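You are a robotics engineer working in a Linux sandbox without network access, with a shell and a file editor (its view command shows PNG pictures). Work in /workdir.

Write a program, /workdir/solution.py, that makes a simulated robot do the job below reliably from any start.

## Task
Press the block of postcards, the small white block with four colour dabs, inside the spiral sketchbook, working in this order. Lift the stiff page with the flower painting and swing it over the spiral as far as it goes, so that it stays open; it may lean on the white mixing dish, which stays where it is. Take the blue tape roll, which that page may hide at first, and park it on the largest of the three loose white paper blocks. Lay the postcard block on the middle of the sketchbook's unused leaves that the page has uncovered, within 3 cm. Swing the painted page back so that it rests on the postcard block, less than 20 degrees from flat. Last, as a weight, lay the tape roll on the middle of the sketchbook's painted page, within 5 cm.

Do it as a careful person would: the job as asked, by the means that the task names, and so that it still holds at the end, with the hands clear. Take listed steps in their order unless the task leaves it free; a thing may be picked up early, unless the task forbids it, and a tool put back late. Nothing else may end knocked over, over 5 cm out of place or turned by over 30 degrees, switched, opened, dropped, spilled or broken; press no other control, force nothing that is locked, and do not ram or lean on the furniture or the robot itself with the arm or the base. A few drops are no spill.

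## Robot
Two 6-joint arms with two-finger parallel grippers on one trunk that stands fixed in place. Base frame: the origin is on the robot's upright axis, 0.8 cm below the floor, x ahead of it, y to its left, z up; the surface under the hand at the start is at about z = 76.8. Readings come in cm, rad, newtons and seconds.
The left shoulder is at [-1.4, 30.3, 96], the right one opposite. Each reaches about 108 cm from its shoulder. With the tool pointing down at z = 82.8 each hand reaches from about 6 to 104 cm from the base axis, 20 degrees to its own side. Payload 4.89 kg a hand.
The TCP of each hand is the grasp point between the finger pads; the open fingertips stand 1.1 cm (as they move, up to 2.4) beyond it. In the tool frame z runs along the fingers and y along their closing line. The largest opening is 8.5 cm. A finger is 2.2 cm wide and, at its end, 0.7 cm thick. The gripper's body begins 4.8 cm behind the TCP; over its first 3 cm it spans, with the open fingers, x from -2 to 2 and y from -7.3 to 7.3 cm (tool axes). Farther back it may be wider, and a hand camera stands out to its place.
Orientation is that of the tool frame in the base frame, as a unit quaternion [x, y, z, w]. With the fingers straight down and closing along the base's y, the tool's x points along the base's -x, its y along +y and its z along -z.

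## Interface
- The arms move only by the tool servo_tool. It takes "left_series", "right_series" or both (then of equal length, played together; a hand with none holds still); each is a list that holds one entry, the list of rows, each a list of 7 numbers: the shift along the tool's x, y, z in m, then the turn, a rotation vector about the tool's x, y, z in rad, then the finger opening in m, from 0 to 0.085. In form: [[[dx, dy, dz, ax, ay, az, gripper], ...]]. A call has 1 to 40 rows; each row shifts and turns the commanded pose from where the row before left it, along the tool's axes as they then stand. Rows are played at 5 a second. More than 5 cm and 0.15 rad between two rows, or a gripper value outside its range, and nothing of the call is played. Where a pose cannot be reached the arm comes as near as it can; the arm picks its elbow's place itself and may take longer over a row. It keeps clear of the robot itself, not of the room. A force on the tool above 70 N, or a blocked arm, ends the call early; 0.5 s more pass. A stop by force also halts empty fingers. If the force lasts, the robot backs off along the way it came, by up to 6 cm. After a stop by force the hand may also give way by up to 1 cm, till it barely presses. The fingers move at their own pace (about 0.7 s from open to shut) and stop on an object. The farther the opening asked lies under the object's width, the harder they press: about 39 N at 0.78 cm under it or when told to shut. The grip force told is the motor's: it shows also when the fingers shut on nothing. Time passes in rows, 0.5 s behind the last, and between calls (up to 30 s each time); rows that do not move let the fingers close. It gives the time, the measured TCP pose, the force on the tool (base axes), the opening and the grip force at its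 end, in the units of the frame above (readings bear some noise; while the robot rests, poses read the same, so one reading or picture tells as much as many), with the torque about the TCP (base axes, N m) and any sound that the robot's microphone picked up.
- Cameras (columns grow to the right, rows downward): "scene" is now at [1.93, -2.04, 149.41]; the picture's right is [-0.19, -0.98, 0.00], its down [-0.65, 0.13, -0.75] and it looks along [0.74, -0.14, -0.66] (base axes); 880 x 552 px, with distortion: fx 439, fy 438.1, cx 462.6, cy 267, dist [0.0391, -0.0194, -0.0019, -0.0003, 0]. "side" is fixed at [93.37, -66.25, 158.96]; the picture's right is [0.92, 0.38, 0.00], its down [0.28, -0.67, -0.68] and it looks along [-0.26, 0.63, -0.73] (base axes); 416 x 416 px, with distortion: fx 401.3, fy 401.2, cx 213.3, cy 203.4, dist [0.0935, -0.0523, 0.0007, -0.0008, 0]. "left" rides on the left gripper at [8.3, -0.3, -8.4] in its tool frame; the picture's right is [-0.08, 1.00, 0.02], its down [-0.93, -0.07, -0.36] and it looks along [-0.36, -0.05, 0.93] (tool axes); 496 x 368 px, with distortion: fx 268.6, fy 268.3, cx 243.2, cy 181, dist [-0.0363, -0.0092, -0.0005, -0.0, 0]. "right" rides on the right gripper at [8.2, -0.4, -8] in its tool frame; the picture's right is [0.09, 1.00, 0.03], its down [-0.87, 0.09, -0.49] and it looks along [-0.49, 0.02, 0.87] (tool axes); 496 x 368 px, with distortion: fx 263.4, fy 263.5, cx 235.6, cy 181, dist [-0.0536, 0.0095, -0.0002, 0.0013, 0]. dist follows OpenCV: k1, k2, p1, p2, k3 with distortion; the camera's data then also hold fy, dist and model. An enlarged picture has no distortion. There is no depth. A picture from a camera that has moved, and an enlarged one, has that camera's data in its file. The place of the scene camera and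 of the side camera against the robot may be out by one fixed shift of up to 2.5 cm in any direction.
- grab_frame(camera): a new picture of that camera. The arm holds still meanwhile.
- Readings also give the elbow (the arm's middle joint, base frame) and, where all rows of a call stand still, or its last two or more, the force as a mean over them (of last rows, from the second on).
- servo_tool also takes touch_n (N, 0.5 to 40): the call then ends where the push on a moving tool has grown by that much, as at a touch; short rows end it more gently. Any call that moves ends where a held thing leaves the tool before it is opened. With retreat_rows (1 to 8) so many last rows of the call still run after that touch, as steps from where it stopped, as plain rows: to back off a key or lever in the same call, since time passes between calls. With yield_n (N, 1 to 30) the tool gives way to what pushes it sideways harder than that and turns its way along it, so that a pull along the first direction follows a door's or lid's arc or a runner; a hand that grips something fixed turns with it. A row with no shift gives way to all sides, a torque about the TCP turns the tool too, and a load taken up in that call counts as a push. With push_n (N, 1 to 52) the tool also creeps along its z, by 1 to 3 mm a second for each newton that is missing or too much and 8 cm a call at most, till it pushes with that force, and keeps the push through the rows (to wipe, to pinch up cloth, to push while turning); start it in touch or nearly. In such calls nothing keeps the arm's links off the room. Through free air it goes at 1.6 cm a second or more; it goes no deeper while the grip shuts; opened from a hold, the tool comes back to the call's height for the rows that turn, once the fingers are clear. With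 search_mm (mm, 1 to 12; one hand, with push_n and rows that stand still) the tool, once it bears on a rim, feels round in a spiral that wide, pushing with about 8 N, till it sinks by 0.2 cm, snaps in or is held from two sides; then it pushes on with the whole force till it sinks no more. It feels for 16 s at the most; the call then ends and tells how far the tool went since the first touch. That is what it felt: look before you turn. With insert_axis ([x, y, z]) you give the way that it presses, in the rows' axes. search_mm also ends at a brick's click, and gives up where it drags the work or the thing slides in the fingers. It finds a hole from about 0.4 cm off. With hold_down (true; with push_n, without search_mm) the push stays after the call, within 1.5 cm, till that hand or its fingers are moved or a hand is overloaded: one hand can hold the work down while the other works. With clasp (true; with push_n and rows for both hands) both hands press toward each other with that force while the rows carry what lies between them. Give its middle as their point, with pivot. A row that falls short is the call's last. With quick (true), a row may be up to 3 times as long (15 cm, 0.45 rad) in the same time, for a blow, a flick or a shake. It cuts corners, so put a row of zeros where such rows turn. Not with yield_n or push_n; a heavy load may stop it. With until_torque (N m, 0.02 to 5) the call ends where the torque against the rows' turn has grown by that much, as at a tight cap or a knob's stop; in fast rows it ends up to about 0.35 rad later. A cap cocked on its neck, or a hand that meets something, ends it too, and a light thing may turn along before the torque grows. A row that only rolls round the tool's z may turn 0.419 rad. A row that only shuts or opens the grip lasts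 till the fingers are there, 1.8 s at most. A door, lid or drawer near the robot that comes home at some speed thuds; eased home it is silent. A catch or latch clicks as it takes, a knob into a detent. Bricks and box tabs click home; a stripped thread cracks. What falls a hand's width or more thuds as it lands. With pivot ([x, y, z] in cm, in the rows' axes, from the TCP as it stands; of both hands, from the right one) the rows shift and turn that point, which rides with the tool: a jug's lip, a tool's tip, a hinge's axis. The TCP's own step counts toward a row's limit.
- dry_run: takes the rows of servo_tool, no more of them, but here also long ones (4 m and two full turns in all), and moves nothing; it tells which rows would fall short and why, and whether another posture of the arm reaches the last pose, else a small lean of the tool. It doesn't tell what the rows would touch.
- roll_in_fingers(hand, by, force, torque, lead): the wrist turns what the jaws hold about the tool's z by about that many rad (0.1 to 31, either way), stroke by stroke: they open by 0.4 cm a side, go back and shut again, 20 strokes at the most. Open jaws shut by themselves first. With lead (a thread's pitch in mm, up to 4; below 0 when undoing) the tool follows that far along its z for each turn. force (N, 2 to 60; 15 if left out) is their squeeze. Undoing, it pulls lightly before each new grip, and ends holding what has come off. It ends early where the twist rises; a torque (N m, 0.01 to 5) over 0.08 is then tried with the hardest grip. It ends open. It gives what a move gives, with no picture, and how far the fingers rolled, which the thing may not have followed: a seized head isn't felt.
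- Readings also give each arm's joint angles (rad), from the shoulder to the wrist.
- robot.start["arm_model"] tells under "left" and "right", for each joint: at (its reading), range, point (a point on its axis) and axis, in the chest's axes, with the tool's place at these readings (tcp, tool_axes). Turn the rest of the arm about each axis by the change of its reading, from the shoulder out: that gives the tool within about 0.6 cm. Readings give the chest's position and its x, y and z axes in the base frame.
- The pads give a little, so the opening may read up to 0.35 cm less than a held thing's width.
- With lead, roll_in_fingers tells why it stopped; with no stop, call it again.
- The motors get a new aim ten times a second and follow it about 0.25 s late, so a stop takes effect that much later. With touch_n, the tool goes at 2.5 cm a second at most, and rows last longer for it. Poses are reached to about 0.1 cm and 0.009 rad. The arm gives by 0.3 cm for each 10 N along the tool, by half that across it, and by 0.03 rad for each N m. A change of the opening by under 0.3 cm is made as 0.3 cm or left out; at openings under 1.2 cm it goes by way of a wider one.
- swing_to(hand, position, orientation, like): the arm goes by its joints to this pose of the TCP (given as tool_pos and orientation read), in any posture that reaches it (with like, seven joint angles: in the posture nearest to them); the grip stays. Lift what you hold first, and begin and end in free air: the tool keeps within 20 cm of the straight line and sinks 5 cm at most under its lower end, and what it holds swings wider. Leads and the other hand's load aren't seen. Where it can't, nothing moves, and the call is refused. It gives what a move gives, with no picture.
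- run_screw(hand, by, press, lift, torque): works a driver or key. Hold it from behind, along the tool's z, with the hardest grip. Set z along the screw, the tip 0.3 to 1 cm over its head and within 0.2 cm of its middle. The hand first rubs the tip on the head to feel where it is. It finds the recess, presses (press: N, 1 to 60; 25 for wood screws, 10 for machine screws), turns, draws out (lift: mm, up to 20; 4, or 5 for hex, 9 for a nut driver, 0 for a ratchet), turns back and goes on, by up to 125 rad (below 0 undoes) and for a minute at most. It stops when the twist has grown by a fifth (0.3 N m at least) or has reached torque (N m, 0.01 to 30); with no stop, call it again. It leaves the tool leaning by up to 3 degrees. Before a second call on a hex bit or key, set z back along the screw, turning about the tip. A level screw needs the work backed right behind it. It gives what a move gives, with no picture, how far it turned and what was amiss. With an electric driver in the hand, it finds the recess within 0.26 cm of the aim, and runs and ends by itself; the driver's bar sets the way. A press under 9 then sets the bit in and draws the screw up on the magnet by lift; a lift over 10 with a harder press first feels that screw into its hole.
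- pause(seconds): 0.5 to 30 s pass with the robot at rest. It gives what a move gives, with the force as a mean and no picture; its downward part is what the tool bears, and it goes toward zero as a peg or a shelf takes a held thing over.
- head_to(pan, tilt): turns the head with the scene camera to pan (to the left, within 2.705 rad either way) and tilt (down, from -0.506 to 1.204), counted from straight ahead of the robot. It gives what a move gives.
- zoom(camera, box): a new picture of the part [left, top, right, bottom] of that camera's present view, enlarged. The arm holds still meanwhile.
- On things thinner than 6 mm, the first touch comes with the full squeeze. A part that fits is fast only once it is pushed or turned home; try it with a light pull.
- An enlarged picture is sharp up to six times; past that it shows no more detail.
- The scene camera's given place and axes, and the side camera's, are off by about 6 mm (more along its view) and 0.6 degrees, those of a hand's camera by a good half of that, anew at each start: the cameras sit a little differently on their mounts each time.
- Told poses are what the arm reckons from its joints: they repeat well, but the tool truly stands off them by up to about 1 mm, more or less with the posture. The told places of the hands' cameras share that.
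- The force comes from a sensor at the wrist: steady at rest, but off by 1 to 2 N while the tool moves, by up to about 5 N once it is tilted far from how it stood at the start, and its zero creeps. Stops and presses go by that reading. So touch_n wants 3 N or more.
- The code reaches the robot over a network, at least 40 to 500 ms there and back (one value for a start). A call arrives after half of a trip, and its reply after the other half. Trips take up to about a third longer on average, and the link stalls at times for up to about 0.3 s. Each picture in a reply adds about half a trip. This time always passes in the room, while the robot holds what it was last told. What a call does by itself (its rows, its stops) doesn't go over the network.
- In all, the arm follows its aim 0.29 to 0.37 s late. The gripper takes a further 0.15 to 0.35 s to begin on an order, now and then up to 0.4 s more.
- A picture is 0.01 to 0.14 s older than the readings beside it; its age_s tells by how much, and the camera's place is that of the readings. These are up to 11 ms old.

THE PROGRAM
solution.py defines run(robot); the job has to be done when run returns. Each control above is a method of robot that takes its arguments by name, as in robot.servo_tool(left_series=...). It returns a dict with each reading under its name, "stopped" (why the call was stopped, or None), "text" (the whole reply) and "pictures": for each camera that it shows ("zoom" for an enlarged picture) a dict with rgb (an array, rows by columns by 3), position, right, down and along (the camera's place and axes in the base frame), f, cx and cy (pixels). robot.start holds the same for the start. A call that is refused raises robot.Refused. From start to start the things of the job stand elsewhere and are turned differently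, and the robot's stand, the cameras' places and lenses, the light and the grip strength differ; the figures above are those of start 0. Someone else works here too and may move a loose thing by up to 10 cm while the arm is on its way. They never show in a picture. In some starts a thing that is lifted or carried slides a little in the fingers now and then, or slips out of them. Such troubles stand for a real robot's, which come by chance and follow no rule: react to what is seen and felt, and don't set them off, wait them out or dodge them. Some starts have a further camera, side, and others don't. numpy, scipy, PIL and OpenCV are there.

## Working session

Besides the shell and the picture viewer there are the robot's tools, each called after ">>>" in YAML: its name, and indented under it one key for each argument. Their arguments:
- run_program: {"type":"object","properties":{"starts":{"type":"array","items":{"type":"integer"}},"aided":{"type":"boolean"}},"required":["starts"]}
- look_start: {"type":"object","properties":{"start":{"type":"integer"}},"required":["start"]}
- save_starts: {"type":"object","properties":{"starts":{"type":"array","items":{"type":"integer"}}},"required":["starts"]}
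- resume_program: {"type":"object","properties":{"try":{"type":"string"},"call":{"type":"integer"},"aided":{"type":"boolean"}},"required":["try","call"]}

Start 0 reads:
time_s: 0.0
left_tool_pos: [38.37, 5.73, 119.62]
left_orientation: [0.0, 1.0, 0.0, 0.0]
left_force: [0.0, 0.0, 0.0]
left_torque: [0.0, 0.0, 0.0]
left_opening: 8.52
left_grasp_force: 0.0
left_joint angles: [0.564, -0.049, 0.0, 1.482, 1.433, 1.571, 0.562]
left_elbow: [3.91, 42.51, 138.41]
right_tool_pos: [50.12, -25.11, 115.87]
right_orientation: [0.0, 1.0, 0.0, 0.0]
right_force: [0.0, 0.0, 0.0]
right_torque: [0.0, 0.0, 0.0]
right_opening: 8.52
right_grasp_force: 0.2
right_joint angles: [0.079, -0.091, 0.0, 1.616, 1.525, 1.571, 0.077]
right_elbow: [2.1, -41.59, 138.31]
chest position: [-0.01, -0.0, 96.0]
chest axes: [[1.0, 0.0, 0.0], [0.0, 1.0, 0.0], [0.0, 0.0, 1.0]]
head pan, tilt: [-0.192, 0.721]
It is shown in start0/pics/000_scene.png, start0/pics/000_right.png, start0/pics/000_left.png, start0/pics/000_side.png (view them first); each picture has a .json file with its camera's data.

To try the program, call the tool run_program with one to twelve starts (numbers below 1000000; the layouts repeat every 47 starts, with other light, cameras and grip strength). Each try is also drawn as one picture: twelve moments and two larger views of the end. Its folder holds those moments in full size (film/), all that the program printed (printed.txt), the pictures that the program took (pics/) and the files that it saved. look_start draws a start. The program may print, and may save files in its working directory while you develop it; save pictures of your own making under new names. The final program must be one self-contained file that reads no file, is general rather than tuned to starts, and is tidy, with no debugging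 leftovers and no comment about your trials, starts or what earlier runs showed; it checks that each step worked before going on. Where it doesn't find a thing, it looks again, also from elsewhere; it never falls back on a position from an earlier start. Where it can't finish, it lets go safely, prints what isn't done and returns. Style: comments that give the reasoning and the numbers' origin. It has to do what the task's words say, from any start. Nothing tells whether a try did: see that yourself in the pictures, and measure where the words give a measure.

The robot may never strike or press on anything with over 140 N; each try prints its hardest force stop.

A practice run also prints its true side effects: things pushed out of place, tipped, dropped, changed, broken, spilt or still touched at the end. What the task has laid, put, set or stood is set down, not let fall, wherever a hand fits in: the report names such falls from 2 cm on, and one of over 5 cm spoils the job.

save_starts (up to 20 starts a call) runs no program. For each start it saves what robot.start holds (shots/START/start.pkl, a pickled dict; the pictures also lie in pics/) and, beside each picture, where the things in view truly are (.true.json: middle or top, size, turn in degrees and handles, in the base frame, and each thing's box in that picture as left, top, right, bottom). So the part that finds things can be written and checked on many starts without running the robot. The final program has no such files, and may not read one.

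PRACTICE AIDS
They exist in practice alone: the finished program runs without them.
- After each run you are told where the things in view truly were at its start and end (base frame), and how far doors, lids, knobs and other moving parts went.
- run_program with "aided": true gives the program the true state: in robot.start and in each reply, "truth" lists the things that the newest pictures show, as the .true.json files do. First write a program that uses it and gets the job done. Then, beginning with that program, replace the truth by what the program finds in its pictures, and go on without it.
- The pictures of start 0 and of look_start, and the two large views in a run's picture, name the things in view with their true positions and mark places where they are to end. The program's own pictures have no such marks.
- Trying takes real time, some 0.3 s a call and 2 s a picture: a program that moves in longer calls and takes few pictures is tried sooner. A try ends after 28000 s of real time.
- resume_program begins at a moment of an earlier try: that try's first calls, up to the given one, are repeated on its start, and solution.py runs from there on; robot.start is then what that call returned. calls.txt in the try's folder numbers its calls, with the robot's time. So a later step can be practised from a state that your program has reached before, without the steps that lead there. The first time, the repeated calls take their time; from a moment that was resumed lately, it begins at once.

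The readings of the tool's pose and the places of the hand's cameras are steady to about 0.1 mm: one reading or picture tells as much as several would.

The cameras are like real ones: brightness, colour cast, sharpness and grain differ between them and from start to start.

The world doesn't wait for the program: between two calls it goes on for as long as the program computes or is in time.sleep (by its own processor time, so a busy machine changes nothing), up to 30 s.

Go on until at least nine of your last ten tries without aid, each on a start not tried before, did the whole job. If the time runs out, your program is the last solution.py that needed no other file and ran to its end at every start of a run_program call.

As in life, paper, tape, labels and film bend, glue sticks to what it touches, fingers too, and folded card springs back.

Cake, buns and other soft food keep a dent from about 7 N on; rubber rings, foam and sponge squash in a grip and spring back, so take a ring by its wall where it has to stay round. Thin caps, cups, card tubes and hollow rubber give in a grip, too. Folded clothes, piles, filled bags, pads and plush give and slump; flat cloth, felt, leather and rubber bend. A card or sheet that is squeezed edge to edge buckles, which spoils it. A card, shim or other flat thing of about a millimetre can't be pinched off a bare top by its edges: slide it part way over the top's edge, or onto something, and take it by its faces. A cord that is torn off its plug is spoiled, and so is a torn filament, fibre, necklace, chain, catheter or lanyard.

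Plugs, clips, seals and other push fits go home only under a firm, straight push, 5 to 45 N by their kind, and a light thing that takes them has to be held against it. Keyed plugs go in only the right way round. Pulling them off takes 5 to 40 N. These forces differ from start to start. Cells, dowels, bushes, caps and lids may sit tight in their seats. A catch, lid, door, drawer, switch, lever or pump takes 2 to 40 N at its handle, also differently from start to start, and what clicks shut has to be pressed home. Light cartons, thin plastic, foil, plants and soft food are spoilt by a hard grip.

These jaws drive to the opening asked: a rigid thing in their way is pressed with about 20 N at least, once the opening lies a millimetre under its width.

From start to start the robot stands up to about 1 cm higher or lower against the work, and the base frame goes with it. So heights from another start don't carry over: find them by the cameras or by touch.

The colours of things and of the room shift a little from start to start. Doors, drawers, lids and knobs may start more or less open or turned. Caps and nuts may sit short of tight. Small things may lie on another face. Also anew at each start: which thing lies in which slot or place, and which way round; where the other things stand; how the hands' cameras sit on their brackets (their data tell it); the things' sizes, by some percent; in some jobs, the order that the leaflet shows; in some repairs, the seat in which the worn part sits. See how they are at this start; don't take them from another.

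```bash
cd /workdir; ls -laR . | head -50; cat start0/pics/*.json; nproc; free -g; python3 -c "import cv2, scipy, numpy; print(cv2.__version__, scipy.__version__, numpy.__version__)"
```

```text
.:
total 16
drwxr-xr-x  4 agent agent 4096 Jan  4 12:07 .
drwxr-xr-x 22 root  root  4096 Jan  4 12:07 ..
drwxr-xr-x  2 agent agent 4096 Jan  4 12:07 pics
drwxr-xr-x  3 agent agent 4096 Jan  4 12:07 start0

./pics:
total 8
drwxr-xr-x 2 agent agent 4096 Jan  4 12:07 .
drwxr-xr-x 4 agent agent 4096 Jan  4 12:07 ..

./start0:
total 12
drwxr-xr-x 3 agent agent 4096 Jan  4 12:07 .
drwxr-xr-x 4 agent agent 4096 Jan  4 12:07 ..
drwxr-xr-x 2 agent agent 4096 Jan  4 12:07 pics

./start0/pics:
total 1416
drwxr-xr-x 2 agent agent   4096 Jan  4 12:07 .
drwxr-xr-x 3 agent agent   4096 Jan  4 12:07 ..
-rw-r--r-- 1 agent agent    273 Jan  1  1970 000_left.json
-rw-r--r-- 1 agent agent 227498 Jan  1  1970 000_left.png
-rw-r--r-- 1 agent agent    276 Jan  1  1970 000_right.json
-rw-r--r-- 1 agent agent 215523 Jan  1  1970 000_right.png
-rw-r--r-- 1 agent agent    276 Jan  1  1970 000_scene.json
-rw-r--r-- 1 agent agent 720528 Jan  1  1970 000_scene.png
-rw-r--r-- 1 agent agent    273 Jan  1  1970 000_side.json
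-rw-r--r-- 1 agent agent 255477 Jan  1  1970 000_side.png
{"position": [30.11, 5.52, 128.0], "right": [0.085, 0.9961, -0.0209], "down": [0.9282, -0.0716, 0.3651], "along": [0.3622, -0.0505, -0.9308], "f": 268.6, "cx": 243.2, "cy": 181.0, "fy": 268.3, "dist": [-0.0363, -0.0092, -0.0005, -0.0, 0], "model": "radial", "age_s": 0.103}{"position": [41.77, -25.48, 123.92], "right": [-0.0862, 0.9959, -0.0278], "down": [0.8681, 0.0888, 0.4884], "along": [0.4889, 0.018, -0.8722], "f": 263.4, "cx": 235.6, "cy": 181.0, "fy": 263.5, "dist": [-0.0536, 0.0095, -0.0002, 0.0013, 0], "model": "radial", "age_s": 0.111}{"position": [1.93, -2.04, 149.41], "right": [-0.1908, -0.9816, 0.0], "down": [-0.6478, 0.1259, -0.7514], "along": [0.7376, -0.1433, -0.6599], "f": 439.0, "cx": 462.6, "cy": 267.0, "fy": 438.1, "dist": [0.0391, -0.0194, -0.0019, -0.0003, 0], "model": "radial", "age_s": 0.103}{"position": [93.37, -66.25, 158.96], "right": [0.9241, 0.3823, 0.0], "down": [0.2789, -0.6742, -0.6839], "along": [-0.2614, 0.6319, -0.7296], "f": 401.3, "cx": 213.3, "cy": 203.4, "fy": 401.2, "dist": [0.0935, -0.0523, 0.0007, -0.0008, 0], "model": "radial", "age_s": 0.1}2
               total        used        free      shared  buff/cache   available
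Mem:               3           0           3           0           0           3
Swap:              0           0           0
4.12.0 1.16.1 2.3.5
```

View /workdir/start0/pics/000_scene.png

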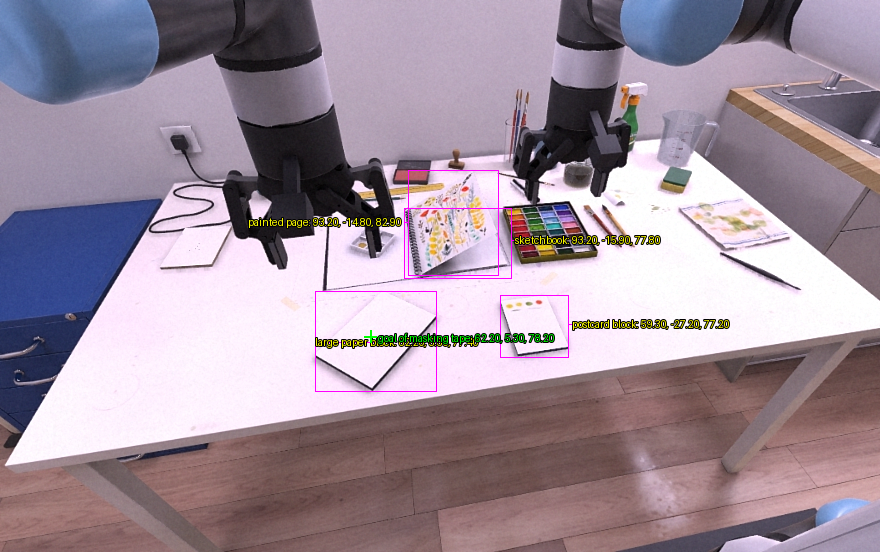

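View /workdir/start0/pics/000_right.png

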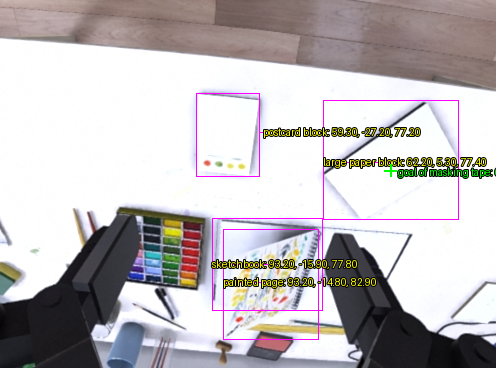

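View /workdir/start0/pics/000_left.png

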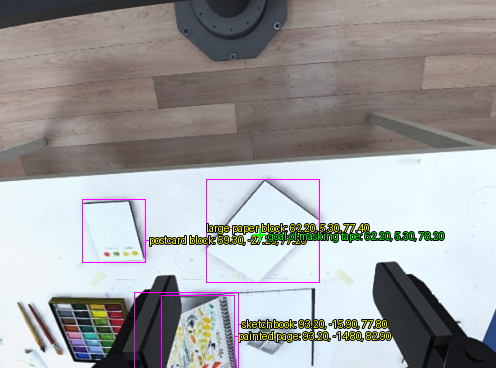

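View /workdir/start0/pics/000_side.png

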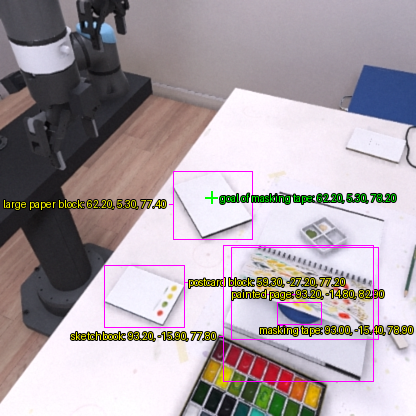

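>>> save_starts:
  starts: [0,1,2,3,4,5,6,7,8,9,10,11,12,13,14,15,16,17,18,19]

```text
shots/0: start.pkl, pics/000_scene.true.json, pics/000_right.true.json, pics/000_left.true.json, pics/000_side.true.json
shots/1: start.pkl, pics/000_scene.true.json, pics/000_right.true.json, pics/000_left.true.json, pics/000_side.true.json
shots/2: start.pkl, pics/000_scene.true.json, pics/000_right.true.json, pics/000_left.true.json, pics/000_side.true.json
shots/3: start.pkl, pics/000_scene.true.json, pics/000_right.true.json, pics/000_left.true.json, pics/000_side.true.json
shots/4: start.pkl, pics/000_scene.true.json, pics/000_right.true.json, pics/000_left.true.json, pics/000_side.true.json
shots/5: start.pkl, pics/000_scene.true.json, pics/000_right.true.json, pics/000_left.true.json, pics/000_side.true.json
shots/6: start.pkl, pics/000_scene.true.json, pics/000_right.true.json, pics/000_left.true.json, pics/000_side.true.json
shots/7: start.pkl, pics/000_scene.true.json, pics/000_right.true.json, pics/000_left.true.json, pics/000_side.true.json
shots/8: start.pkl, pics/000_scene.true.json, pics/000_right.true.json, pics/000_left.true.json, pics/000_side.true.json
shots/9: start.pkl, pics/000_scene.true.json, pics/000_right.true.json, pics/000_left.true.json, pics/000_side.true.json
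shots/10: start.pkl, pics/000_scene.true.json, pics/000_right.true.json, pics/000_left.true.json, pics/000_side.true.json
shots/11: start.pkl, pics/000_scene.true.json, pics/000_right.true.json, pics/000_left.true.json, pics/000_side.true.json
shots/12: start.pkl, pics/000_scene.true.json, pics/000_right.true.json, pics/000_left.true.json, pics/000_side.true.json
shots/13: start.pkl, pics/000_scene.true.json, pics/000_right.true.json, pics/000_left.true.json, pics/000_side.true.json
shots/14: start.pkl, pics/000_scene.true.json, pics/000_right.true.json, pics/000_left.true.json, pics/000_side.true.json
shots/15: start.pkl, pics/000_scene.true.json, pics/000_right.true.json, pics/000_left.true.json, pics/000_side.true.json
shots/16: start.pkl, pics/000_scene.true.json, pics/000_right.true.json, pics/000_left.true.json, pics/000_side.true.json
shots/17: start.pkl, pics/000_scene.true.json, pics/000_right.true.json, pics/000_left.true.json, pics/000_side.true.json
shots/18: start.pkl, pics/000_scene.true.json, pics/000_right.true.json, pics/000_left.true.json, pics/000_side.true.json
shots/19: start.pkl, pics/000_scene.true.json, pics/000_right.true.json, pics/000_left.true.json, pics/000_side.true.json
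```

```bash
cd /workdir; ls -R shots/0; for f in shots/0/pics/*.true.json; do echo $f; cat $f; echo; done; python3 -c "
import pickle
s=pickle.load(open('shots/0/start.pkl','rb'))
for k,v in s.items():
    if k=='pictures':
        for c,p in v.items(): print(c,{a:(b if a!='rgb' else b.shape) for a,b in p.items()})
    else: print(k,':',v)
"
```

```text
shots/0:
pics
start.pkl

shots/0/pics:
000_left.json
000_left.png
000_left.true.json
000_right.json
000_right.png
000_right.true.json
000_scene.json
000_scene.png
000_scene.true.json
000_side.json
000_side.png
000_side.true.json
shots/0/pics/000_left.true.json
{"time_s": 0.0, "things": [{"name": "painted page", "centre": [93.2, -14.8, 82.9], "handles": [[82.2, -23.9, 87.7]], "moves": "turns", "axis": [-1.0, 0.0, 0.0], "pivot": [93.1, -5.2, 77.4], "now": 28.2, "shut_open": [0.0, 180.0], "box": [161, 295, 234, 383]}, {"name": "masking tape", "centre": [93.0, -15.4, 78.9], "size": [11.2, 11.2, 2.5], "yaw": -91.0, "tilt": 0, "foot_top_z": [77.6, 80.1]}, {"name": "large paper block", "centre": [62.2, 5.3, 77.4], "size": [14.8, 21.0, 1.1], "yaw": -132.0, "tilt": 0, "foot_top_z": [76.8, 77.9], "box": [206, 179, 319, 282]}, {"name": "postcard block", "centre": [59.3, -27.2, 77.2], "size": [10.5, 14.8, 0.8], "yaw": -91.0, "tilt": 0, "foot_top_z": [76.8, 77.6], "box": [82, 199, 145, 262]}, {"name": "sketchbook", "centre": [93.2, -15.9, 77.8], "size": [23.6, 28.7, 1.9], "yaw": -90.0, "tilt": 0, "foot_top_z": [76.8, 78.7], "box": [134, 292, 238, 374]}]}
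shots/0/pics/000_right.true.json
{"time_s": 0.0, "things": [{"name": "painted page", "centre": [93.2, -14.8, 82.9], "handles": [[82.2, -23.9, 87.7]], "moves": "turns", "axis": [-1.0, 0.0, 0.0], "pivot": [93.1, -5.2, 77.4], "now": 28.2, "shut_open": [0.0, 180.0], "box": [223, 229, 318, 339]}, {"name": "masking tape", "centre": [93.0, -15.4, 78.9], "size": [11.2, 11.2, 2.5], "yaw": -91.0, "tilt": 0, "foot_top_z": [77.6, 80.1]}, {"name": "large paper block", "centre": [62.2, 5.3, 77.4], "size": [14.8, 21.0, 1.1], "yaw": -132.0, "tilt": 0, "foot_top_z": [76.8, 77.9], "box": [323, 100, 458, 219]}, {"name": "postcard block", "centre": [59.3, -27.2, 77.2], "size": [10.5, 14.8, 0.8], "yaw": -91.0, "tilt": 0, "foot_top_z": [76.8, 77.6], "box": [196, 93, 259, 176]}, {"name": "sketchbook", "centre": [93.2, -15.9, 77.8], "size": [23.6, 28.7, 1.9], "yaw": -90.0, "tilt": 0, "foot_top_z": [76.8, 78.7], "box": [212, 218, 322, 310]}]}
shots/0/pics/000_scene.true.json
{"time_s": 0.0, "things": [{"name": "painted page", "centre": [93.2, -14.8, 82.9], "handles": [[82.2, -23.9, 87.7]], "moves": "turns", "axis": [-1.0, 0.0, 0.0], "pivot": [93.1, -5.2, 77.4], "now": 28.2, "shut_open": [0.0, 180.0], "box": [408, 170, 498, 275]}, {"name": "masking tape", "centre": [93.0, -15.4, 78.9], "size": [11.2, 11.2, 2.5], "yaw": -91.0, "tilt": 0, "foot_top_z": [77.6, 80.1]}, {"name": "large paper block", "centre": [62.2, 5.3, 77.4], "size": [14.8, 21.0, 1.1], "yaw": -132.0, "tilt": 0, "foot_top_z": [76.8, 77.9], "box": [315, 291, 436, 391]}, {"name": "postcard block", "centre": [59.3, -27.2, 77.2], "size": [10.5, 14.8, 0.8], "yaw": -91.0, "tilt": 0, "foot_top_z": [76.8, 77.6], "box": [500, 295, 568, 357]}, {"name": "sketchbook", "centre": [93.2, -15.9, 77.8], "size": [23.6, 28.7, 1.9], "yaw": -90.0, "tilt":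 0, "foot_top_z": [76.8, 78.7], "box": [404, 208, 511, 278]}]}
shots/0/pics/000_side.true.json
{"time_s": 0.0, "things": [{"name": "painted page", "centre": [93.2, -14.8, 82.9], "handles": [[82.2, -23.9, 87.7]], "moves": "turns", "axis": [-1.0, 0.0, 0.0], "pivot": [93.1, -5.2, 77.4], "now": 28.2, "shut_open": [0.0, 180.0], "box": [231, 247, 378, 339]}, {"name": "masking tape", "centre": [93.0, -15.4, 78.9], "size": [11.2, 11.2, 2.5], "yaw": -91.0, "tilt": 0, "foot_top_z": [77.6, 80.1], "box": [277, 302, 321, 324]}, {"name": "large paper block", "centre": [62.2, 5.3, 77.4], "size": [14.8, 21.0, 1.1], "yaw": -132.0, "tilt": 0, "foot_top_z": [76.8, 77.9], "box": [173, 171, 252, 239]}, {"name": "postcard block", "centre": [59.3, -27.2, 77.2], "size": [10.5, 14.8, 0.8], "yaw": -91.0, "tilt": 0, "foot_top_z": [76.8, 77.6], "box": [104, 265, 184, 327]}, {"name": "sketchbook", "centre": [93.2, -15.9, 77.8], "size": [23.6, 28.7, 1.9], "yaw": -90.0, "tilt": 0, "foot_top_z": [76.8, 78.7], "box": [223, 245, 373, 381]}]}
stopped : None
text : time_s: 0.0
left_tool_pos: [38.37, 5.73, 119.62]
left_orientation: [0.0, 1.0, 0.0, 0.0]
left_force: [0.0, 0.0, 0.0]
left_torque: [0.0, 0.0, 0.0]
left_opening: 8.52
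left_grasp_force: 0.0
left_joint angles: [0.564, -0.049, 0.0, 1.482, 1.433, 1.571, 0.562]
left_elbow: [3.91, 42.51, 138.41]
right_tool_pos: [50.12, -25.11, 115.87]
right_orientation: [0.0, 1.0, 0.0, 0.0]
right_force: [0.0, 0.0, 0.0]
right_torque: [0.0, 0.0, 0.0]
right_opening: 8.52
right_grasp_force: 0.2
right_joint angles: [0.079, -0.091, 0.0, 1.616, 1.525, 1.571, 0.077]
right_elbow: [2.1, -41.59, 138.31]
chest position: [-0.01, -0.0, 96.0]
chest axes: [[1.0, 0.0, 0.0], [0.0, 1.0, 0.0], [0.0, 0.0, 1.0]]
head pan, tilt: [-0.192, 0.721]
time_s : 0.0
left_tool_pos : [38.37, 5.73, 119.62]
left_orientation : [0.0, 1.0, 0.0, 0.0]
left_force : [0.0, 0.0, 0.0]
left_torque : [0.0, 0.0, 0.0]
left_opening : 8.52
left_grasp_force : 0.0
left_joint angles : [0.564, -0.049, 0.0, 1.482, 1.433, 1.571, 0.562]
left_elbow : [3.91, 42.51, 138.41]
right_tool_pos : [50.12, -25.11, 115.87]
right_orientation : [0.0, 1.0, 0.0, 0.0]
right_force : [0.0, 0.0, 0.0]
right_torque : [0.0, 0.0, 0.0]
right_opening : 8.52
right_grasp_force : 0.2
right_joint angles : [0.079, -0.091, 0.0, 1.616, 1.525, 1.571, 0.077]
right_elbow : [2.1, -41.59, 138.31]
chest position : [-0.01, -0.0, 96.0]
chest axes : [[1.0, 0.0, 0.0], [0.0, 1.0, 0.0], [0.0, 0.0, 1.0]]
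head pan, tilt : [-0.192, 0.721]
scene {'position': array([  1.93,  -2.04, 149.41]), 'right': array([-0.1908, -0.9816,  0.    ]), 'down': array([-0.6478,  0.1259, -0.7514]), 'along': array([ 0.7376, -0.1433, -0.6599]), 'f': 439.0, 'cx': 462.6, 'cy': 267.0, 'fy': 438.1, 'dist': array([ 0.0391, -0.0194, -0.0019, -0.0003,  0.    ]), 'model': 'radial', 'age_s': 0.103, 'rgb': (552, 880, 3)}
right {'position': array([ 41.77, -25.48, 123.92]), 'right': array([-0.0862,  0.9959, -0.0278]), 'down': array([0.8681, 0.0888, 0.4884]), 'along': array([ 0.4889,  0.018 , -0.8722]), 'f': 263.4, 'cx': 235.6, 'cy': 181.0, 'fy': 263.5, 'dist': array([-0.0536,  0.0095, -0.0002,  0.0013,  0.    ]), 'model': 'radial', 'age_s': 0.111, 'rgb': (368, 496, 3)}
left {'position': array([ 30.11,   5.52, 128.  ]), 'right': array([ 0.085 ,  0.9961, -0.0209]), 'down': array([ 0.9282, -0.0716,  0.3651]), 'along': array([ 0.3622, -0.0505, -0.9308]), 'f': 268.6, 'cx': 243.2, 'cy': 181.0, 'fy': 268.3, 'dist': array([-0.0363, -0.0092, -0.0005, -0.    ,  0.    ]), 'model': 'radial', 'age_s': 0.103, 'rgb': (368, 496, 3)}
side {'position': array([ 93.37, -66.25, 158.96]), 'right': array([0.9241, 0.3823, 0.    ]), 'down': array([ 0.2789, -0.6742, -0.6839]), 'along': array([-0.2614,  0.6319, -0.7296]), 'f': 401.3, 'cx': 213.3, 'cy': 203.4, 'fy': 401.2, 'dist': array([ 0.0935, -0.0523,  0.0007, -0.0008,  0.    ]), 'model': 'radial', 'age_s': 0.1, 'rgb': (416, 416, 3)}
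arm_model : {'left': {'at': [0.56287, -0.04922, 0.0, 1.48248, 1.43309, 1.5708, 0.56269], 'range': [[-2.96706, 2.96706], [-1.65806, 1.95477], [0.0, 0.0], [0.03491, 2.86234], [-1.15192, 4.76475], [-2.96706, 2.96706], [-3.05433, 3.05433]], 'point': [[6.0, 42.0, 0.0], [-1.36, 30.33, 0.0], [-1.36, 30.33, 0.0], [3.86, 42.52, 42.45], [36.7, 21.8, 47.82], [29.92, 11.06, 47.82], [38.37, 5.73, 37.82]], 'axis': [[0.0, 0.0, -1.0], [0.5337, 0.8457, 0.0], [0.0, 0.0, 0.0], [0.5337, 0.8457, 0.0], [-0.5337, -0.8457, 0.0], [0.8457, -0.5337, -0.0001], [0.0002, 0.0, 1.0]], 'slides': [False, False, False, False, False, False, False], 'tcp': [38.37, 5.73, 23.62], 'tool_axes': [[-1.0, 0.0002, 0.0002], [0.0002, 1.0, 0.0], [-0.0002, 0.0, -1.0]]}, 'right': {'at': [0.07784, -0.09111, 0.0, 1.61687, 1.52559, 1.57045, 0.07732], 'range': [[-2.96706, 2.96706], [-1.65806, 1.95477], [0.0, 0.0], [0.03491, 2.86234], [-1.15192, 4.76475], [-2.96706, 2.96706], [-3.05433, 3.05433]], 'point': [[6.0, -42.0, 0.0], [4.93, -28.24, 0.0], [4.93, -28.24, 0.0], [2.09, -41.6, 42.32], [41.13, -38.56, 44.09], [40.14, -25.9, 44.09], [50.11, -25.12, 34.09]], 'axis': [[0.0, 0.0, 1.0], [-0.0777, 0.997, 0.0], [0.0, 0.0, 0.0], [-0.0777, 0.997, 0.0], [0.0777, -0.997, 0.0], [-0.997, -0.0777, 0.0001], [-0.0001, 0.0003, -1.0]], 'slides': [False, False, False, False, False, False, False], 'tcp': [50.11, -25.11, 19.88], 'tool_axes': [[-1.0, -0.0004, 0.0001], [-0.0004, 1.0, 0.0003], [-0.0001, 0.0003, -1.0]]}}
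```

>>> save_starts:
  starts: [20,21,22,23,24,25,26,27,28,29,30,31,32,33,34,35,36,37,38,39]

```text
shots/20: start.pkl, pics/000_scene.true.json, pics/000_right.true.json, pics/000_left.true.json, pics/000_side.true.json
shots/21: start.pkl, pics/000_scene.true.json, pics/000_right.true.json, pics/000_left.true.json, pics/000_side.true.json
shots/22: start.pkl, pics/000_scene.true.json, pics/000_right.true.json, pics/000_left.true.json, pics/000_side.true.json
shots/23: start.pkl, pics/000_scene.true.json, pics/000_right.true.json, pics/000_left.true.json, pics/000_side.true.json
shots/24: start.pkl, pics/000_scene.true.json, pics/000_right.true.json, pics/000_left.true.json, pics/000_side.true.json
shots/25: start.pkl, pics/000_scene.true.json, pics/000_right.true.json, pics/000_left.true.json, pics/000_side.true.json
shots/26: start.pkl, pics/000_scene.true.json, pics/000_right.true.json, pics/000_left.true.json, pics/000_side.true.json
shots/27: start.pkl, pics/000_scene.true.json, pics/000_right.true.json, pics/000_left.true.json, pics/000_side.true.json
shots/28: start.pkl, pics/000_scene.true.json, pics/000_right.true.json, pics/000_left.true.json, pics/000_side.true.json
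shots/29: start.pkl, pics/000_scene.true.json, pics/000_right.true.json, pics/000_left.true.json, pics/000_side.true.json
shots/30: start.pkl, pics/000_scene.true.json, pics/000_right.true.json, pics/000_left.true.json, pics/000_side.true.json
shots/31: start.pkl, pics/000_scene.true.json, pics/000_right.true.json, pics/000_left.true.json, pics/000_side.true.json
shots/32: start.pkl, pics/000_scene.true.json, pics/000_right.true.json, pics/000_left.true.json, pics/000_side.true.json
shots/33: start.pkl, pics/000_scene.true.json, pics/000_right.true.json, pics/000_left.true.json, pics/000_side.true.json
shots/34: start.pkl, pics/000_scene.true.json, pics/000_right.true.json, pics/000_left.true.json, pics/000_side.true.json
shots/35: start.pkl, pics/000_scene.true.json, pics/000_right.true.json, pics/000_left.true.json, pics/000_side.true.json
shots/36: start.pkl, pics/000_scene.true.json, pics/000_right.true.json, pics/000_left.true.json, pics/000_side.true.json
shots/37: start.pkl, pics/000_scene.true.json, pics/000_right.true.json, pics/000_left.true.json, pics/000_side.true.json
shots/38: start.pkl, pics/000_scene.true.json, pics/000_right.true.json, pics/000_left.true.json, pics/000_side.true.json
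shots/39: start.pkl, pics/000_scene.true.json, pics/000_right.true.json, pics/000_left.true.json, pics/000_side.true.json
```

>>> save_starts:
  starts: [40,41,42,43,44,45,46,47,48,49,50,51]

```text
shots/40: start.pkl, pics/000_scene.true.json, pics/000_right.true.json, pics/000_left.true.json, pics/000_side.true.json
shots/41: start.pkl, pics/000_scene.true.json, pics/000_right.true.json, pics/000_left.true.json, pics/000_side.true.json
shots/42: start.pkl, pics/000_scene.true.json, pics/000_right.true.json, pics/000_left.true.json, pics/000_side.true.json
shots/43: start.pkl, pics/000_scene.true.json, pics/000_right.true.json, pics/000_left.true.json, pics/000_side.true.json
shots/44: start.pkl, pics/000_scene.true.json, pics/000_right.true.json, pics/000_left.true.json, pics/000_side.true.json
shots/45: start.pkl, pics/000_scene.true.json, pics/000_right.true.json, pics/000_left.true.json, pics/000_side.true.json
shots/46: start.pkl, pics/000_scene.true.json, pics/000_right.true.json, pics/000_left.true.json, pics/000_side.true.json
shots/47: start.pkl, pics/000_scene.true.json, pics/000_right.true.json, pics/000_left.true.json, pics/000_side.true.json
shots/48: start.pkl, pics/000_scene.true.json, pics/000_right.true.json, pics/000_left.true.json, pics/000_side.true.json
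shots/49: start.pkl, pics/000_scene.true.json, pics/000_right.true.json, pics/000_left.true.json, pics/000_side.true.json
shots/50: start.pkl, pics/000_scene.true.json, pics/000_right.true.json, pics/000_left.true.json, pics/000_side.true.json
shots/51: start.pkl, pics/000_scene.true.json, pics/000_right.true.json, pics/000_left.true.json, pics/000_side.true.json
```

```bash
cd /workdir; mkdir -p dev; cat > dev/tab.py <<'E'
import json,glob,pickle,os
for s in range(52):
    if not os.path.exists(f'shots/{s}'): continue
    T={}
    for f in glob.glob(f'shots/{s}/pics/*.true.json'):
        for t in json.load(open(f))['things']: T[t['name']]=t
    st=pickle.load(open(f'shots/{s}/start.pkl','rb'))
    p=T['painted page'];b=T['sketchbook'];m=T['masking tape'];l=T['large paper block'];c=T['postcard block']
    print(s,'S' if 'side' in st['pictures'] else '-','book',b['centre'],b['yaw'],b['size'],'piv',p['pivot'],p['now'],'tape',m['centre'],m['size'][1:],'L',l['centre'],l['yaw'],l['size'],'P',c['centre'],c['yaw'],c['size'], [k for k in T if k not in ('painted page','sketchbook','masking tape','large paper block','postcard block')])
E
python3 dev/tab.py
```

```text
0 S book [93.2, -15.9, 77.8] -90.0 [23.6, 28.7, 1.9] piv [93.1, -5.2, 77.4] 28.2 tape [93.0, -15.4, 78.9] [11.2, 2.5] L [62.2, 5.3, 77.4] -132.0 [14.8, 21.0, 1.1] P [59.3, -27.2, 77.2] -91.0 [10.5, 14.8, 0.8] []
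1 S book [96.6, -3.9, 76.9] -82.0 [23.6, 28.7, 1.9] piv [95.2, 6.6, 76.6] 28.2 tape [96.3, -3.5, 78.0] [11.2, 2.5] L [57.9, 12.3, 76.5] -126.0 [14.8, 21.0, 1.1] P [72.3, -17.1, 76.4] -83.0 [10.5, 14.8, 0.8] []
2 S book [94.3, -1.9, 76.4] -83.0 [23.6, 28.7, 1.9] piv [93.0, 8.7, 76.1] 28.2 tape [94.0, -1.4, 77.6] [11.2, 2.5] L [62.0, 22.6, 76.1] -122.0 [14.8, 21.0, 1.1] P [58.3, -11.3, 75.9] -84.0 [10.5, 14.8, 0.8] []
3 S book [92.3, -18.5, 77.8] -96.0 [23.6, 28.7, 1.9] piv [93.4, -7.9, 77.5] 28.2 tape [92.1, -18.0, 79.0] [11.2, 2.5] L [56.6, 4.0, 77.5] 44.0 [14.8, 21.0, 1.1] P [65.9, -24.3, 77.3] -96.0 [10.5, 14.8, 0.8] ['forest green paint pan', 'ochre yellow paint pan', 'white paint pan', 'pine green paint pan', 'crimson paint pan', 'lemon yellow paint pan', 'blue grey paint pan', 'rose madder paint pan', 'black paint pan', 'olive green paint pan', 'raw umber paint pan']
4 S book [92.8, 2.2, 77.7] -83.0 [23.6, 28.7, 1.9] piv [91.5, 12.7, 77.4] 28.2 tape [92.5, 2.6, 78.9] [11.2, 2.5] L [56.9, 27.0, 77.3] 122.0 [14.8, 21.0, 1.1] P [56.9, -3.9, 77.2] -84.0 [10.5, 14.8, 0.8] []
5 S book [96.7, -15.3, 77.1] -94.0 [23.6, 28.7, 1.9] piv [97.5, -4.7, 76.8] 28.2 tape [96.6, -14.8, 78.3] [11.2, 2.5] L [69.8, 16.9, 76.7] -143.0 [14.8, 21.0, 1.1] P [63.3, -16.8, 76.6] -95.0 [10.5, 14.8, 0.8] []
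6 S book [94.6, -16.6, 76.3] -90.0 [23.6, 28.7, 1.9] piv [94.6, -6.0, 76.0] 28.2 tape [94.4, -16.2, 77.4] [11.2, 2.5] L [63.1, 14.4, 75.9] 82.0 [14.8, 21.0, 1.1] P [57.4, -19.6, 75.7] -91.0 [10.5, 14.8, 0.8] ['crimson paint pan', 'ochre yellow paint pan', 'forest green paint pan', 'white paint pan', 'rose madder paint pan', 'lemon yellow paint pan', 'pine green paint pan', 'blue grey paint pan', 'carmine paint pan', 'olive green paint pan', 'black paint pan']
7 S book [93.2, -15.1, 76.3] -93.0 [23.6, 28.7, 1.9] piv [93.9, -4.4, 76.0] 28.2 tape [93.1, -14.6, 77.5] [11.2, 2.5] L [59.0, 15.8, 75.9] 26.0 [14.8, 21.0, 1.1] P [59.9, -18.5, 75.8] -94.0 [10.5, 14.8, 0.8] []
8 S book [97.0, -5.6, 76.9] -86.0 [23.6, 28.7, 1.9] piv [96.2, 5.1, 76.6] 28.2 tape [96.8, -5.1, 78.0] [11.2, 2.5] L [60.0, 19.4, 76.5] -159.0 [14.8, 21.0, 1.1] P [67.4, -13.0, 76.4] -86.0 [10.5, 14.8, 0.8] []
9 S book [98.5, -8.9, 77.4] -90.0 [23.6, 28.7, 1.9] piv [98.6, 1.8, 77.1] 28.2 tape [98.3, -8.4, 78.6] [11.2, 2.5] L [65.6, 10.2, 77.1] 36.0 [14.8, 21.0, 1.1] P [65.3, -14.3, 76.9] -91.0 [10.5, 14.8, 0.8] []
10 S book [91.2, -4.2, 77.2] -86.0 [23.6, 28.7, 1.9] piv [90.4, 6.4, 76.9] 28.2 tape [91.0, -3.8, 78.3] [11.2, 2.5] L [52.0, 15.2, 76.8] -106.0 [14.8, 21.0, 1.1] P [68.7, -16.2, 76.7] -86.0 [10.5, 14.8, 0.8] []
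11 S book [92.3, -12.5, 76.3] -88.0 [23.6, 28.7, 1.9] piv [92.0, -1.8, 76.0] 28.2 tape [92.1, -12.0, 77.4] [11.2, 2.5] L [60.6, 13.4, 75.9] -57.0 [14.8, 21.0, 1.1] P [64.9, -19.4, 75.7] -89.0 [10.5, 14.8, 0.8] []
12 S book [91.7, 0.5, 77.0] -85.0 [23.6, 28.7, 1.9] piv [90.7, 11.1, 76.7] 28.2 tape [91.5, 0.9, 78.1] [11.2, 2.5] L [65.6, 23.1, 76.6] -170.0 [14.8, 21.0, 1.1] P [61.1, -10.9, 76.5] -86.0 [10.5, 14.8, 0.8] ['crimson paint pan', 'ochre yellow paint pan', 'rose madder paint pan', 'lemon yellow paint pan', 'forest green paint pan', 'carmine paint pan', 'pine green paint pan', 'olive green paint pan', 'white paint pan', 'vermilion paint pan', 'black paint pan']
13 S book [94.3, -24.2, 77.3] -95.0 [23.6, 28.7, 1.9] piv [95.3, -13.6, 77.0] 28.2 tape [94.1, -23.7, 78.4] [11.2, 2.5] L [65.2, -10.5, 76.9] -92.0 [14.8, 21.0, 1.1] P [52.9, -26.7, 76.8] -96.0 [10.5, 14.8, 0.8] []
14 S book [96.3, -15.7, 76.9] -94.0 [23.6, 28.7, 1.9] piv [97.2, -5.1, 76.6] 28.2 tape [96.2, -15.2, 78.1] [11.2, 2.5] L [68.4, 10.2, 76.5] -109.0 [14.8, 21.0, 1.1] P [58.7, -21.1, 76.4] -95.0 [10.5, 14.8, 0.8] []
15 S book [96.3, -13.6, 76.8] -92.0 [23.6, 28.7, 1.9] piv [96.7, -3.0, 76.5] 28.2 tape [96.1, -13.2, 77.9] [11.2, 2.5] L [67.1, 14.5, 76.4] -171.0 [14.8, 21.0, 1.1] P [71.9, -20.4, 76.3] -93.0 [10.5, 14.8, 0.8] []
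16 S book [98.0, -4.6, 76.1] -87.0 [23.6, 28.7, 1.9] piv [97.4, 6.0, 75.8] 28.2 tape [97.7, -4.2, 77.2] [11.2, 2.5] L [62.1, 12.0, 75.7] 135.0 [14.8, 21.0, 1.1] P [56.6, -10.0, 75.6] -88.0 [10.5, 14.8, 0.8] []
17 S book [93.8, -21.4, 77.0] -95.0 [23.6, 28.7, 1.9] piv [94.6, -10.8, 76.7] 28.2 tape [93.6, -20.9, 78.1] [11.2, 2.5] L [60.9, -3.2, 76.6] 2.0 [14.8, 21.0, 1.1] P [69.7, -24.7, 76.4] -96.0 [10.5, 14.8, 0.8] ['crimson paint pan', 'ochre yellow paint pan', 'rose madder paint pan', 'forest green paint pan', 'lemon yellow paint pan', 'carmine paint pan', 'pine green paint pan', 'olive green paint pan', 'white paint pan', 'vermilion paint pan', 'black paint pan']
18 S book [93.1, -19.6, 77.0] -92.0 [23.6, 28.7, 1.9] piv [93.5, -9.0, 76.6] 28.2 tape [92.9, -19.1, 78.1] [11.2, 2.5] L [65.3, -0.1, 76.6] 129.0 [14.8, 21.0, 1.1] P [67.0, -21.0, 76.4] -93.0 [10.5, 14.8, 0.8] []
19 S book [90.2, -17.3, 77.2] -91.0 [23.6, 28.7, 1.9] piv [90.3, -6.7, 76.9] 28.2 tape [90.0, -16.8, 78.4] [11.2, 2.5] L [59.1, 13.1, 76.9] 174.0 [14.8, 21.0, 1.1] P [64.2, -20.1, 76.7] -91.0 [10.5, 14.8, 0.8] []
20 S book [95.6, -19.8, 76.6] -95.0 [23.6, 28.7, 1.9] piv [96.6, -9.2, 76.3] 28.2 tape [95.4, -19.3, 77.7] [11.2, 2.5] L [60.0, 2.4, 76.2] 106.0 [14.8, 21.0, 1.1] P [66.5, -28.3, 76.1] -96.0 [10.5, 14.8, 0.8] []
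21 S book [96.8, -8.6, 77.6] -89.0 [23.6, 28.7, 1.9] piv [96.6, 2.0, 77.3] 28.2 tape [96.6, -8.2, 78.8] [11.2, 2.5] L [66.0, 14.0, 77.2] -55.0 [14.8, 21.0, 1.1] P [59.1, -10.3, 77.1] -89.0 [10.5, 14.8, 0.8] ['white paint pan', 'forest green paint pan', 'ochre yellow paint pan', 'blue grey paint pan', 'crimson paint pan', 'pine green paint pan', 'lemon yellow paint pan']
22 S book [98.2, -12.4, 75.9] -91.0 [23.6, 28.7, 1.9] piv [98.5, -1.7, 75.6] 28.2 tape [98.0, -11.9, 77.1] [11.2, 2.5] L [63.0, 15.1, 75.6] -28.0 [14.8, 21.0, 1.1] P [70.9, -17.8, 75.4] -92.0 [10.5, 14.8, 0.8] []
23 S book [95.8, -16.0, 77.5] -92.0 [23.6, 28.7, 1.9] piv [96.1, -5.4, 77.2] 28.2 tape [95.6, -15.5, 78.7] [11.2, 2.5] L [63.4, 11.3, 77.2] -27.0 [14.8, 21.0, 1.1] P [63.4, -16.0, 77.0] -93.0 [10.5, 14.8, 0.8] []
24 S book [92.7, -21.1, 76.2] -95.0 [23.6, 28.7, 1.9] piv [93.6, -10.5, 75.8] 28.2 tape [92.5, -20.6, 77.3] [11.2, 2.5] L [62.5, -2.6, 75.8] 2.0 [14.8, 21.0, 1.1] P [66.2, -27.1, 75.6] -95.0 [10.5, 14.8, 0.8] ['ochre yellow paint pan', 'crimson paint pan', 'forest green paint pan', 'white paint pan', 'lemon yellow paint pan', 'rose madder paint pan', 'pine green paint pan', 'blue grey paint pan', 'olive green paint pan', 'carmine paint pan', 'black paint pan']
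25 S book [92.5, -4.7, 76.7] -83.0 [23.6, 28.7, 1.9] piv [91.1, 5.9, 76.4] 28.2 tape [92.2, -4.2, 77.8] [11.2, 2.5] L [56.0, 19.0, 76.3] 42.0 [14.8, 21.0, 1.1] P [58.5, -12.7, 76.2] -84.0 [10.5, 14.8, 0.8] []
26 S book [97.2, -21.8, 77.4] -93.0 [23.6, 28.7, 1.9] piv [97.7, -11.2, 77.1] 28.2 tape [97.0, -21.4, 78.6] [11.2, 2.5] L [72.0, -2.3, 77.0] 159.0 [14.8, 21.0, 1.1] P [68.5, -30.3, 76.9] -94.0 [10.5, 14.8, 0.8] ['crimson paint pan']
27 S book [93.0, -16.3, 76.0] -90.0 [23.6, 28.7, 1.9] piv [92.9, -5.6, 75.7] 28.2 tape [92.8, -15.8, 77.1] [11.2, 2.5] L [56.4, 9.3, 75.6] -154.0 [14.8, 21.0, 1.1] P [69.6, -17.4, 75.5] -91.0 [10.5, 14.8, 0.8] []
28 S book [96.0, -4.6, 76.4] -86.0 [23.6, 28.7, 1.9] piv [95.3, 6.1, 76.1] 28.2 tape [95.7, -4.1, 77.5] [11.2, 2.5] L [59.0, 17.7, 76.0] -179.0 [14.8, 21.0, 1.1] P [60.0, -7.4, 75.9] -87.0 [10.5, 14.8, 0.8] ['forest green paint pan', 'ochre yellow paint pan', 'white paint pan', 'crimson paint pan', 'pine green paint pan', 'lemon yellow paint pan', 'blue grey paint pan', 'rose madder paint pan']
29 S book [92.2, 0.6, 76.3] -85.0 [23.6, 28.7, 1.9] piv [91.3, 11.2, 76.0] 28.2 tape [92.0, 1.1, 77.4] [11.2, 2.5] L [62.4, 13.7, 75.9] 8.0 [14.8, 21.0, 1.1] P [60.8, -20.0, 75.8] -86.0 [10.5, 14.8, 0.8] []
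30 S book [92.7, -14.7, 76.9] -90.0 [23.6, 28.7, 1.9] piv [92.7, -4.0, 76.6] 28.2 tape [92.5, -14.2, 78.1] [11.2, 2.5] L [63.0, -4.4, 76.5] 105.0 [14.8, 21.0, 1.1] P [64.9, -23.2, 76.4] -91.0 [10.5, 14.8, 0.8] []
31 S book [93.0, -20.2, 76.0] -95.0 [23.6, 28.7, 1.9] piv [93.9, -9.6, 75.7] 28.2 tape [92.9, -19.7, 77.1] [11.2, 2.5] L [68.2, 8.8, 75.6] -159.0 [14.8, 21.0, 1.1] P [66.0, -27.3, 75.4] -96.0 [10.5, 14.8, 0.8] []
32 S book [95.3, -2.7, 76.3] -87.0 [23.6, 28.7, 1.9] piv [94.6, 8.0, 76.0] 28.2 tape [95.0, -2.2, 77.4] [11.2, 2.5] L [55.5, 12.0, 75.9] -175.0 [14.8, 21.0, 1.1] P [70.8, -12.4, 75.8] -87.0 [10.5, 14.8, 0.8] []
33 S book [98.8, -3.3, 77.5] -85.0 [23.6, 28.7, 1.9] piv [97.9, 7.3, 77.2] 28.2 tape [98.6, -2.9, 78.6] [11.2, 2.5] L [71.3, 12.5, 77.1] -176.0 [14.8, 21.0, 1.1] P [74.3, -7.0, 77.0] -86.0 [10.5, 14.8, 0.8] []
34 S book [93.0, -5.9, 76.4] -84.0 [23.6, 28.7, 1.9] piv [91.8, 4.7, 76.1] 28.2 tape [92.7, -5.4, 77.6] [11.2, 2.5] L [67.1, 9.0, 76.0] -174.0 [14.8, 21.0, 1.1] P [64.5, -14.2, 75.9] -84.0 [10.5, 14.8, 0.8] ['crimson paint pan', 'ochre yellow paint pan']
35 S book [91.8, -17.7, 77.6] -95.0 [23.6, 28.7, 1.9] piv [92.8, -7.1, 77.3] 28.2 tape [91.6, -17.2, 78.7] [11.2, 2.5] L [58.4, 15.7, 77.2] 120.0 [14.8, 21.0, 1.1] P [56.4, -18.2, 77.1] -96.0 [10.5, 14.8, 0.8] ['crimson paint pan', 'ochre yellow paint pan', 'forest green paint pan', 'rose madder paint pan', 'lemon yellow paint pan', 'white paint pan', 'pine green paint pan', 'carmine paint pan', 'olive green paint pan', 'blue grey paint pan', 'black paint pan']
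36 S book [92.0, -5.3, 77.3] -84.0 [23.6, 28.7, 1.9] piv [90.9, 5.3, 76.9] 28.2 tape [91.7, -4.9, 78.4] [11.2, 2.5] L [59.0, 6.7, 76.9] -163.0 [14.8, 21.0, 1.1] P [52.8, -16.6, 76.7] -85.0 [10.5, 14.8, 0.8] ['ochre yellow paint pan', 'forest green paint pan', 'crimson paint pan', 'white paint pan', 'lemon yellow paint pan', 'pine green paint pan', 'rose madder paint pan']
37 S book [92.0, -13.8, 77.6] -94.0 [23.6, 28.7, 1.9] piv [92.7, -3.2, 77.3] 28.2 tape [91.9, -13.3, 78.8] [11.2, 2.5] L [63.8, 6.1, 77.2] 121.0 [14.8, 21.0, 1.1] P [52.3, -16.8, 77.1] -95.0 [10.5, 14.8, 0.8] ['crimson paint pan', 'ochre yellow paint pan', 'forest green paint pan', 'rose madder paint pan', 'lemon yellow paint pan', 'white paint pan', 'pine green paint pan', 'carmine paint pan', 'olive green paint pan', 'blue grey paint pan', 'black paint pan']
38 S book [92.4, -11.4, 76.8] -91.0 [23.6, 28.7, 1.9] piv [92.5, -0.7, 76.5] 28.2 tape [92.2, -10.9, 78.0] [11.2, 2.5] L [58.1, 14.7, 76.4] -77.0 [14.8, 21.0, 1.1] P [53.5, -22.1, 76.3] -91.0 [10.5, 14.8, 0.8] []
39 S book [99.2, -1.7, 77.2] -86.0 [23.6, 28.7, 1.9] piv [98.6, 8.9, 76.8] 28.2 tape [99.0, -1.3, 78.3] [11.2, 2.5] L [69.6, 12.2, 76.8] -114.0 [14.8, 21.0, 1.1] P [64.7, -13.5, 76.6] -87.0 [10.5, 14.8, 0.8] []
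40 S book [99.2, -3.5, 76.9] -82.0 [23.6, 28.7, 1.9] piv [97.7, 7.1, 76.6] 28.2 tape [98.9, -3.1, 78.1] [11.2, 2.5] L [68.6, 18.5, 76.6] -158.0 [14.8, 21.0, 1.1] P [61.9, -11.0, 76.4] -83.0 [10.5, 14.8, 0.8] []
41 S book [98.2, -18.4, 77.7] -90.0 [23.6, 28.7, 1.9] piv [98.3, -7.7, 77.3] 28.2 tape [98.0, -17.9, 78.8] [11.2, 2.5] L [60.3, -3.3, 77.3] 136.0 [14.8, 21.0, 1.1] P [64.0, -26.8, 77.1] -91.0 [10.5, 14.8, 0.8] []
42 S book [90.2, -15.5, 76.7] -95.0 [23.6, 28.7, 1.9] piv [91.0, -4.9, 76.3] 28.2 tape [90.0, -15.0, 77.8] [11.2, 2.5] L [65.9, 16.9, 76.3] -3.0 [14.8, 21.0, 1.1] P [51.0, -15.8, 76.1] -95.0 [10.5, 14.8, 0.8] []
43 S book [94.4, -14.7, 76.1] -93.0 [23.6, 28.7, 1.9] piv [95.0, -4.0, 75.7] 28.2 tape [94.2, -14.2, 77.2] [11.2, 2.5] L [63.9, 6.2, 75.7] 2.0 [14.8, 21.0, 1.1] P [60.6, -26.7, 75.5] -94.0 [10.5, 14.8, 0.8] ['forest green paint pan', 'ochre yellow paint pan', 'white paint pan', 'crimson paint pan', 'pine green paint pan', 'lemon yellow paint pan', 'blue grey paint pan', 'rose madder paint pan', 'black paint pan', 'olive green paint pan', 'raw umber paint pan']
44 S book [96.0, -3.1, 77.7] -86.0 [23.6, 28.7, 1.9] piv [95.2, 7.5, 77.4] 28.2 tape [95.7, -2.7, 78.9] [11.2, 2.5] L [59.6, 14.1, 77.3] -144.0 [14.8, 21.0, 1.1] P [57.0, -13.4, 77.2] -87.0 [10.5, 14.8, 0.8] []
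45 S book [95.2, -22.0, 77.6] -94.0 [23.6, 28.7, 1.9] piv [96.0, -11.4, 77.3] 28.2 tape [95.1, -21.5, 78.8] [11.2, 2.5] L [69.2, 9.3, 77.3] -162.0 [14.8, 21.0, 1.1] P [54.6, -20.5, 77.1] -95.0 [10.5, 14.8, 0.8] []
46 S book [90.4, -23.2, 76.7] -96.0 [23.6, 28.7, 1.9] piv [91.4, -12.6, 76.4] 28.2 tape [90.2, -22.7, 77.8] [11.2, 2.5] L [59.7, 12.3, 76.3] 59.0 [14.8, 21.0, 1.1] P [65.8, -22.4, 76.1] -97.0 [10.5, 14.8, 0.8] []
47 S book [93.2, -15.8, 77.8] -90.0 [23.6, 28.7, 1.9] piv [93.1, -5.2, 77.4] 28.2 tape [93.0, -15.4, 78.9] [11.2, 2.5] L [62.2, 5.3, 77.4] -132.0 [14.8, 21.0, 1.1] P [59.3, -27.2, 77.2] -91.0 [10.5, 14.8, 0.8] ['crimson paint pan', 'ochre yellow paint pan', 'forest green paint pan', 'rose madder paint pan', 'lemon yellow paint pan']
48 S book [96.6, -3.9, 76.9] -82.0 [23.6, 28.7, 1.9] piv [95.2, 6.6, 76.6] 28.2 tape [96.3, -3.5, 78.0] [11.2, 2.5] L [57.9, 12.3, 76.5] -126.0 [14.8, 21.0, 1.1] P [72.3, -17.1, 76.4] -83.0 [10.5, 14.8, 0.8] []
49 S book [94.3, -1.8, 76.4] -83.0 [23.6, 28.7, 1.9] piv [93.0, 8.7, 76.1] 28.2 tape [94.0, -1.4, 77.6] [11.2, 2.5] L [62.0, 22.7, 76.1] -122.0 [14.8, 21.0, 1.1] P [58.3, -11.2, 75.9] -84.0 [10.5, 14.8, 0.8] []
50 S book [92.3, -18.5, 77.8] -96.0 [23.6, 28.7, 1.9] piv [93.4, -7.9, 77.5] 28.2 tape [92.1, -18.0, 79.0] [11.2, 2.5] L [56.6, 4.0, 77.5] 44.0 [14.8, 21.0, 1.1] P [65.9, -24.3, 77.3] -96.0 [10.5, 14.8, 0.8] []
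51 S book [92.8, 2.2, 77.7] -83.0 [23.6, 28.7, 1.9] piv [91.5, 12.7, 77.4] 28.2 tape [92.5, 2.6, 78.9] [11.2, 2.5] L [56.9, 27.0, 77.3] 122.0 [14.8, 21.0, 1.1] P [56.9, -3.9, 77.2] -84.0 [10.5, 14.8, 0.8] []
```

```bash
cd /workdir; cat > dev/mont.py <<'E'
import cv2,numpy as np,sys
ims=[]
for s in [0,1,3,4,12,13]:
    a=cv2.imread(f'shots/{s}/pics/000_scene.png')
    ims.append(a)
m=np.vstack([np.hstack(ims[i:i+2]) for i in range(0,6,2)])
cv2.imwrite('dev/m1.png',m)
ims=[cv2.resize(cv2.imread(f'shots/{s}/pics/000_side.png'),None,fx=1.4,fy=1.4,interpolation=cv2.INTER_CUBIC) for s in [0,1,3,4,12,13]]
m=np.vstack([np.hstack(ims[i:i+3]) for i in range(0,6,3)])
cv2.imwrite('dev/m2.png',m)
E
python3 dev/mont.py
```

```text
(no output)
```

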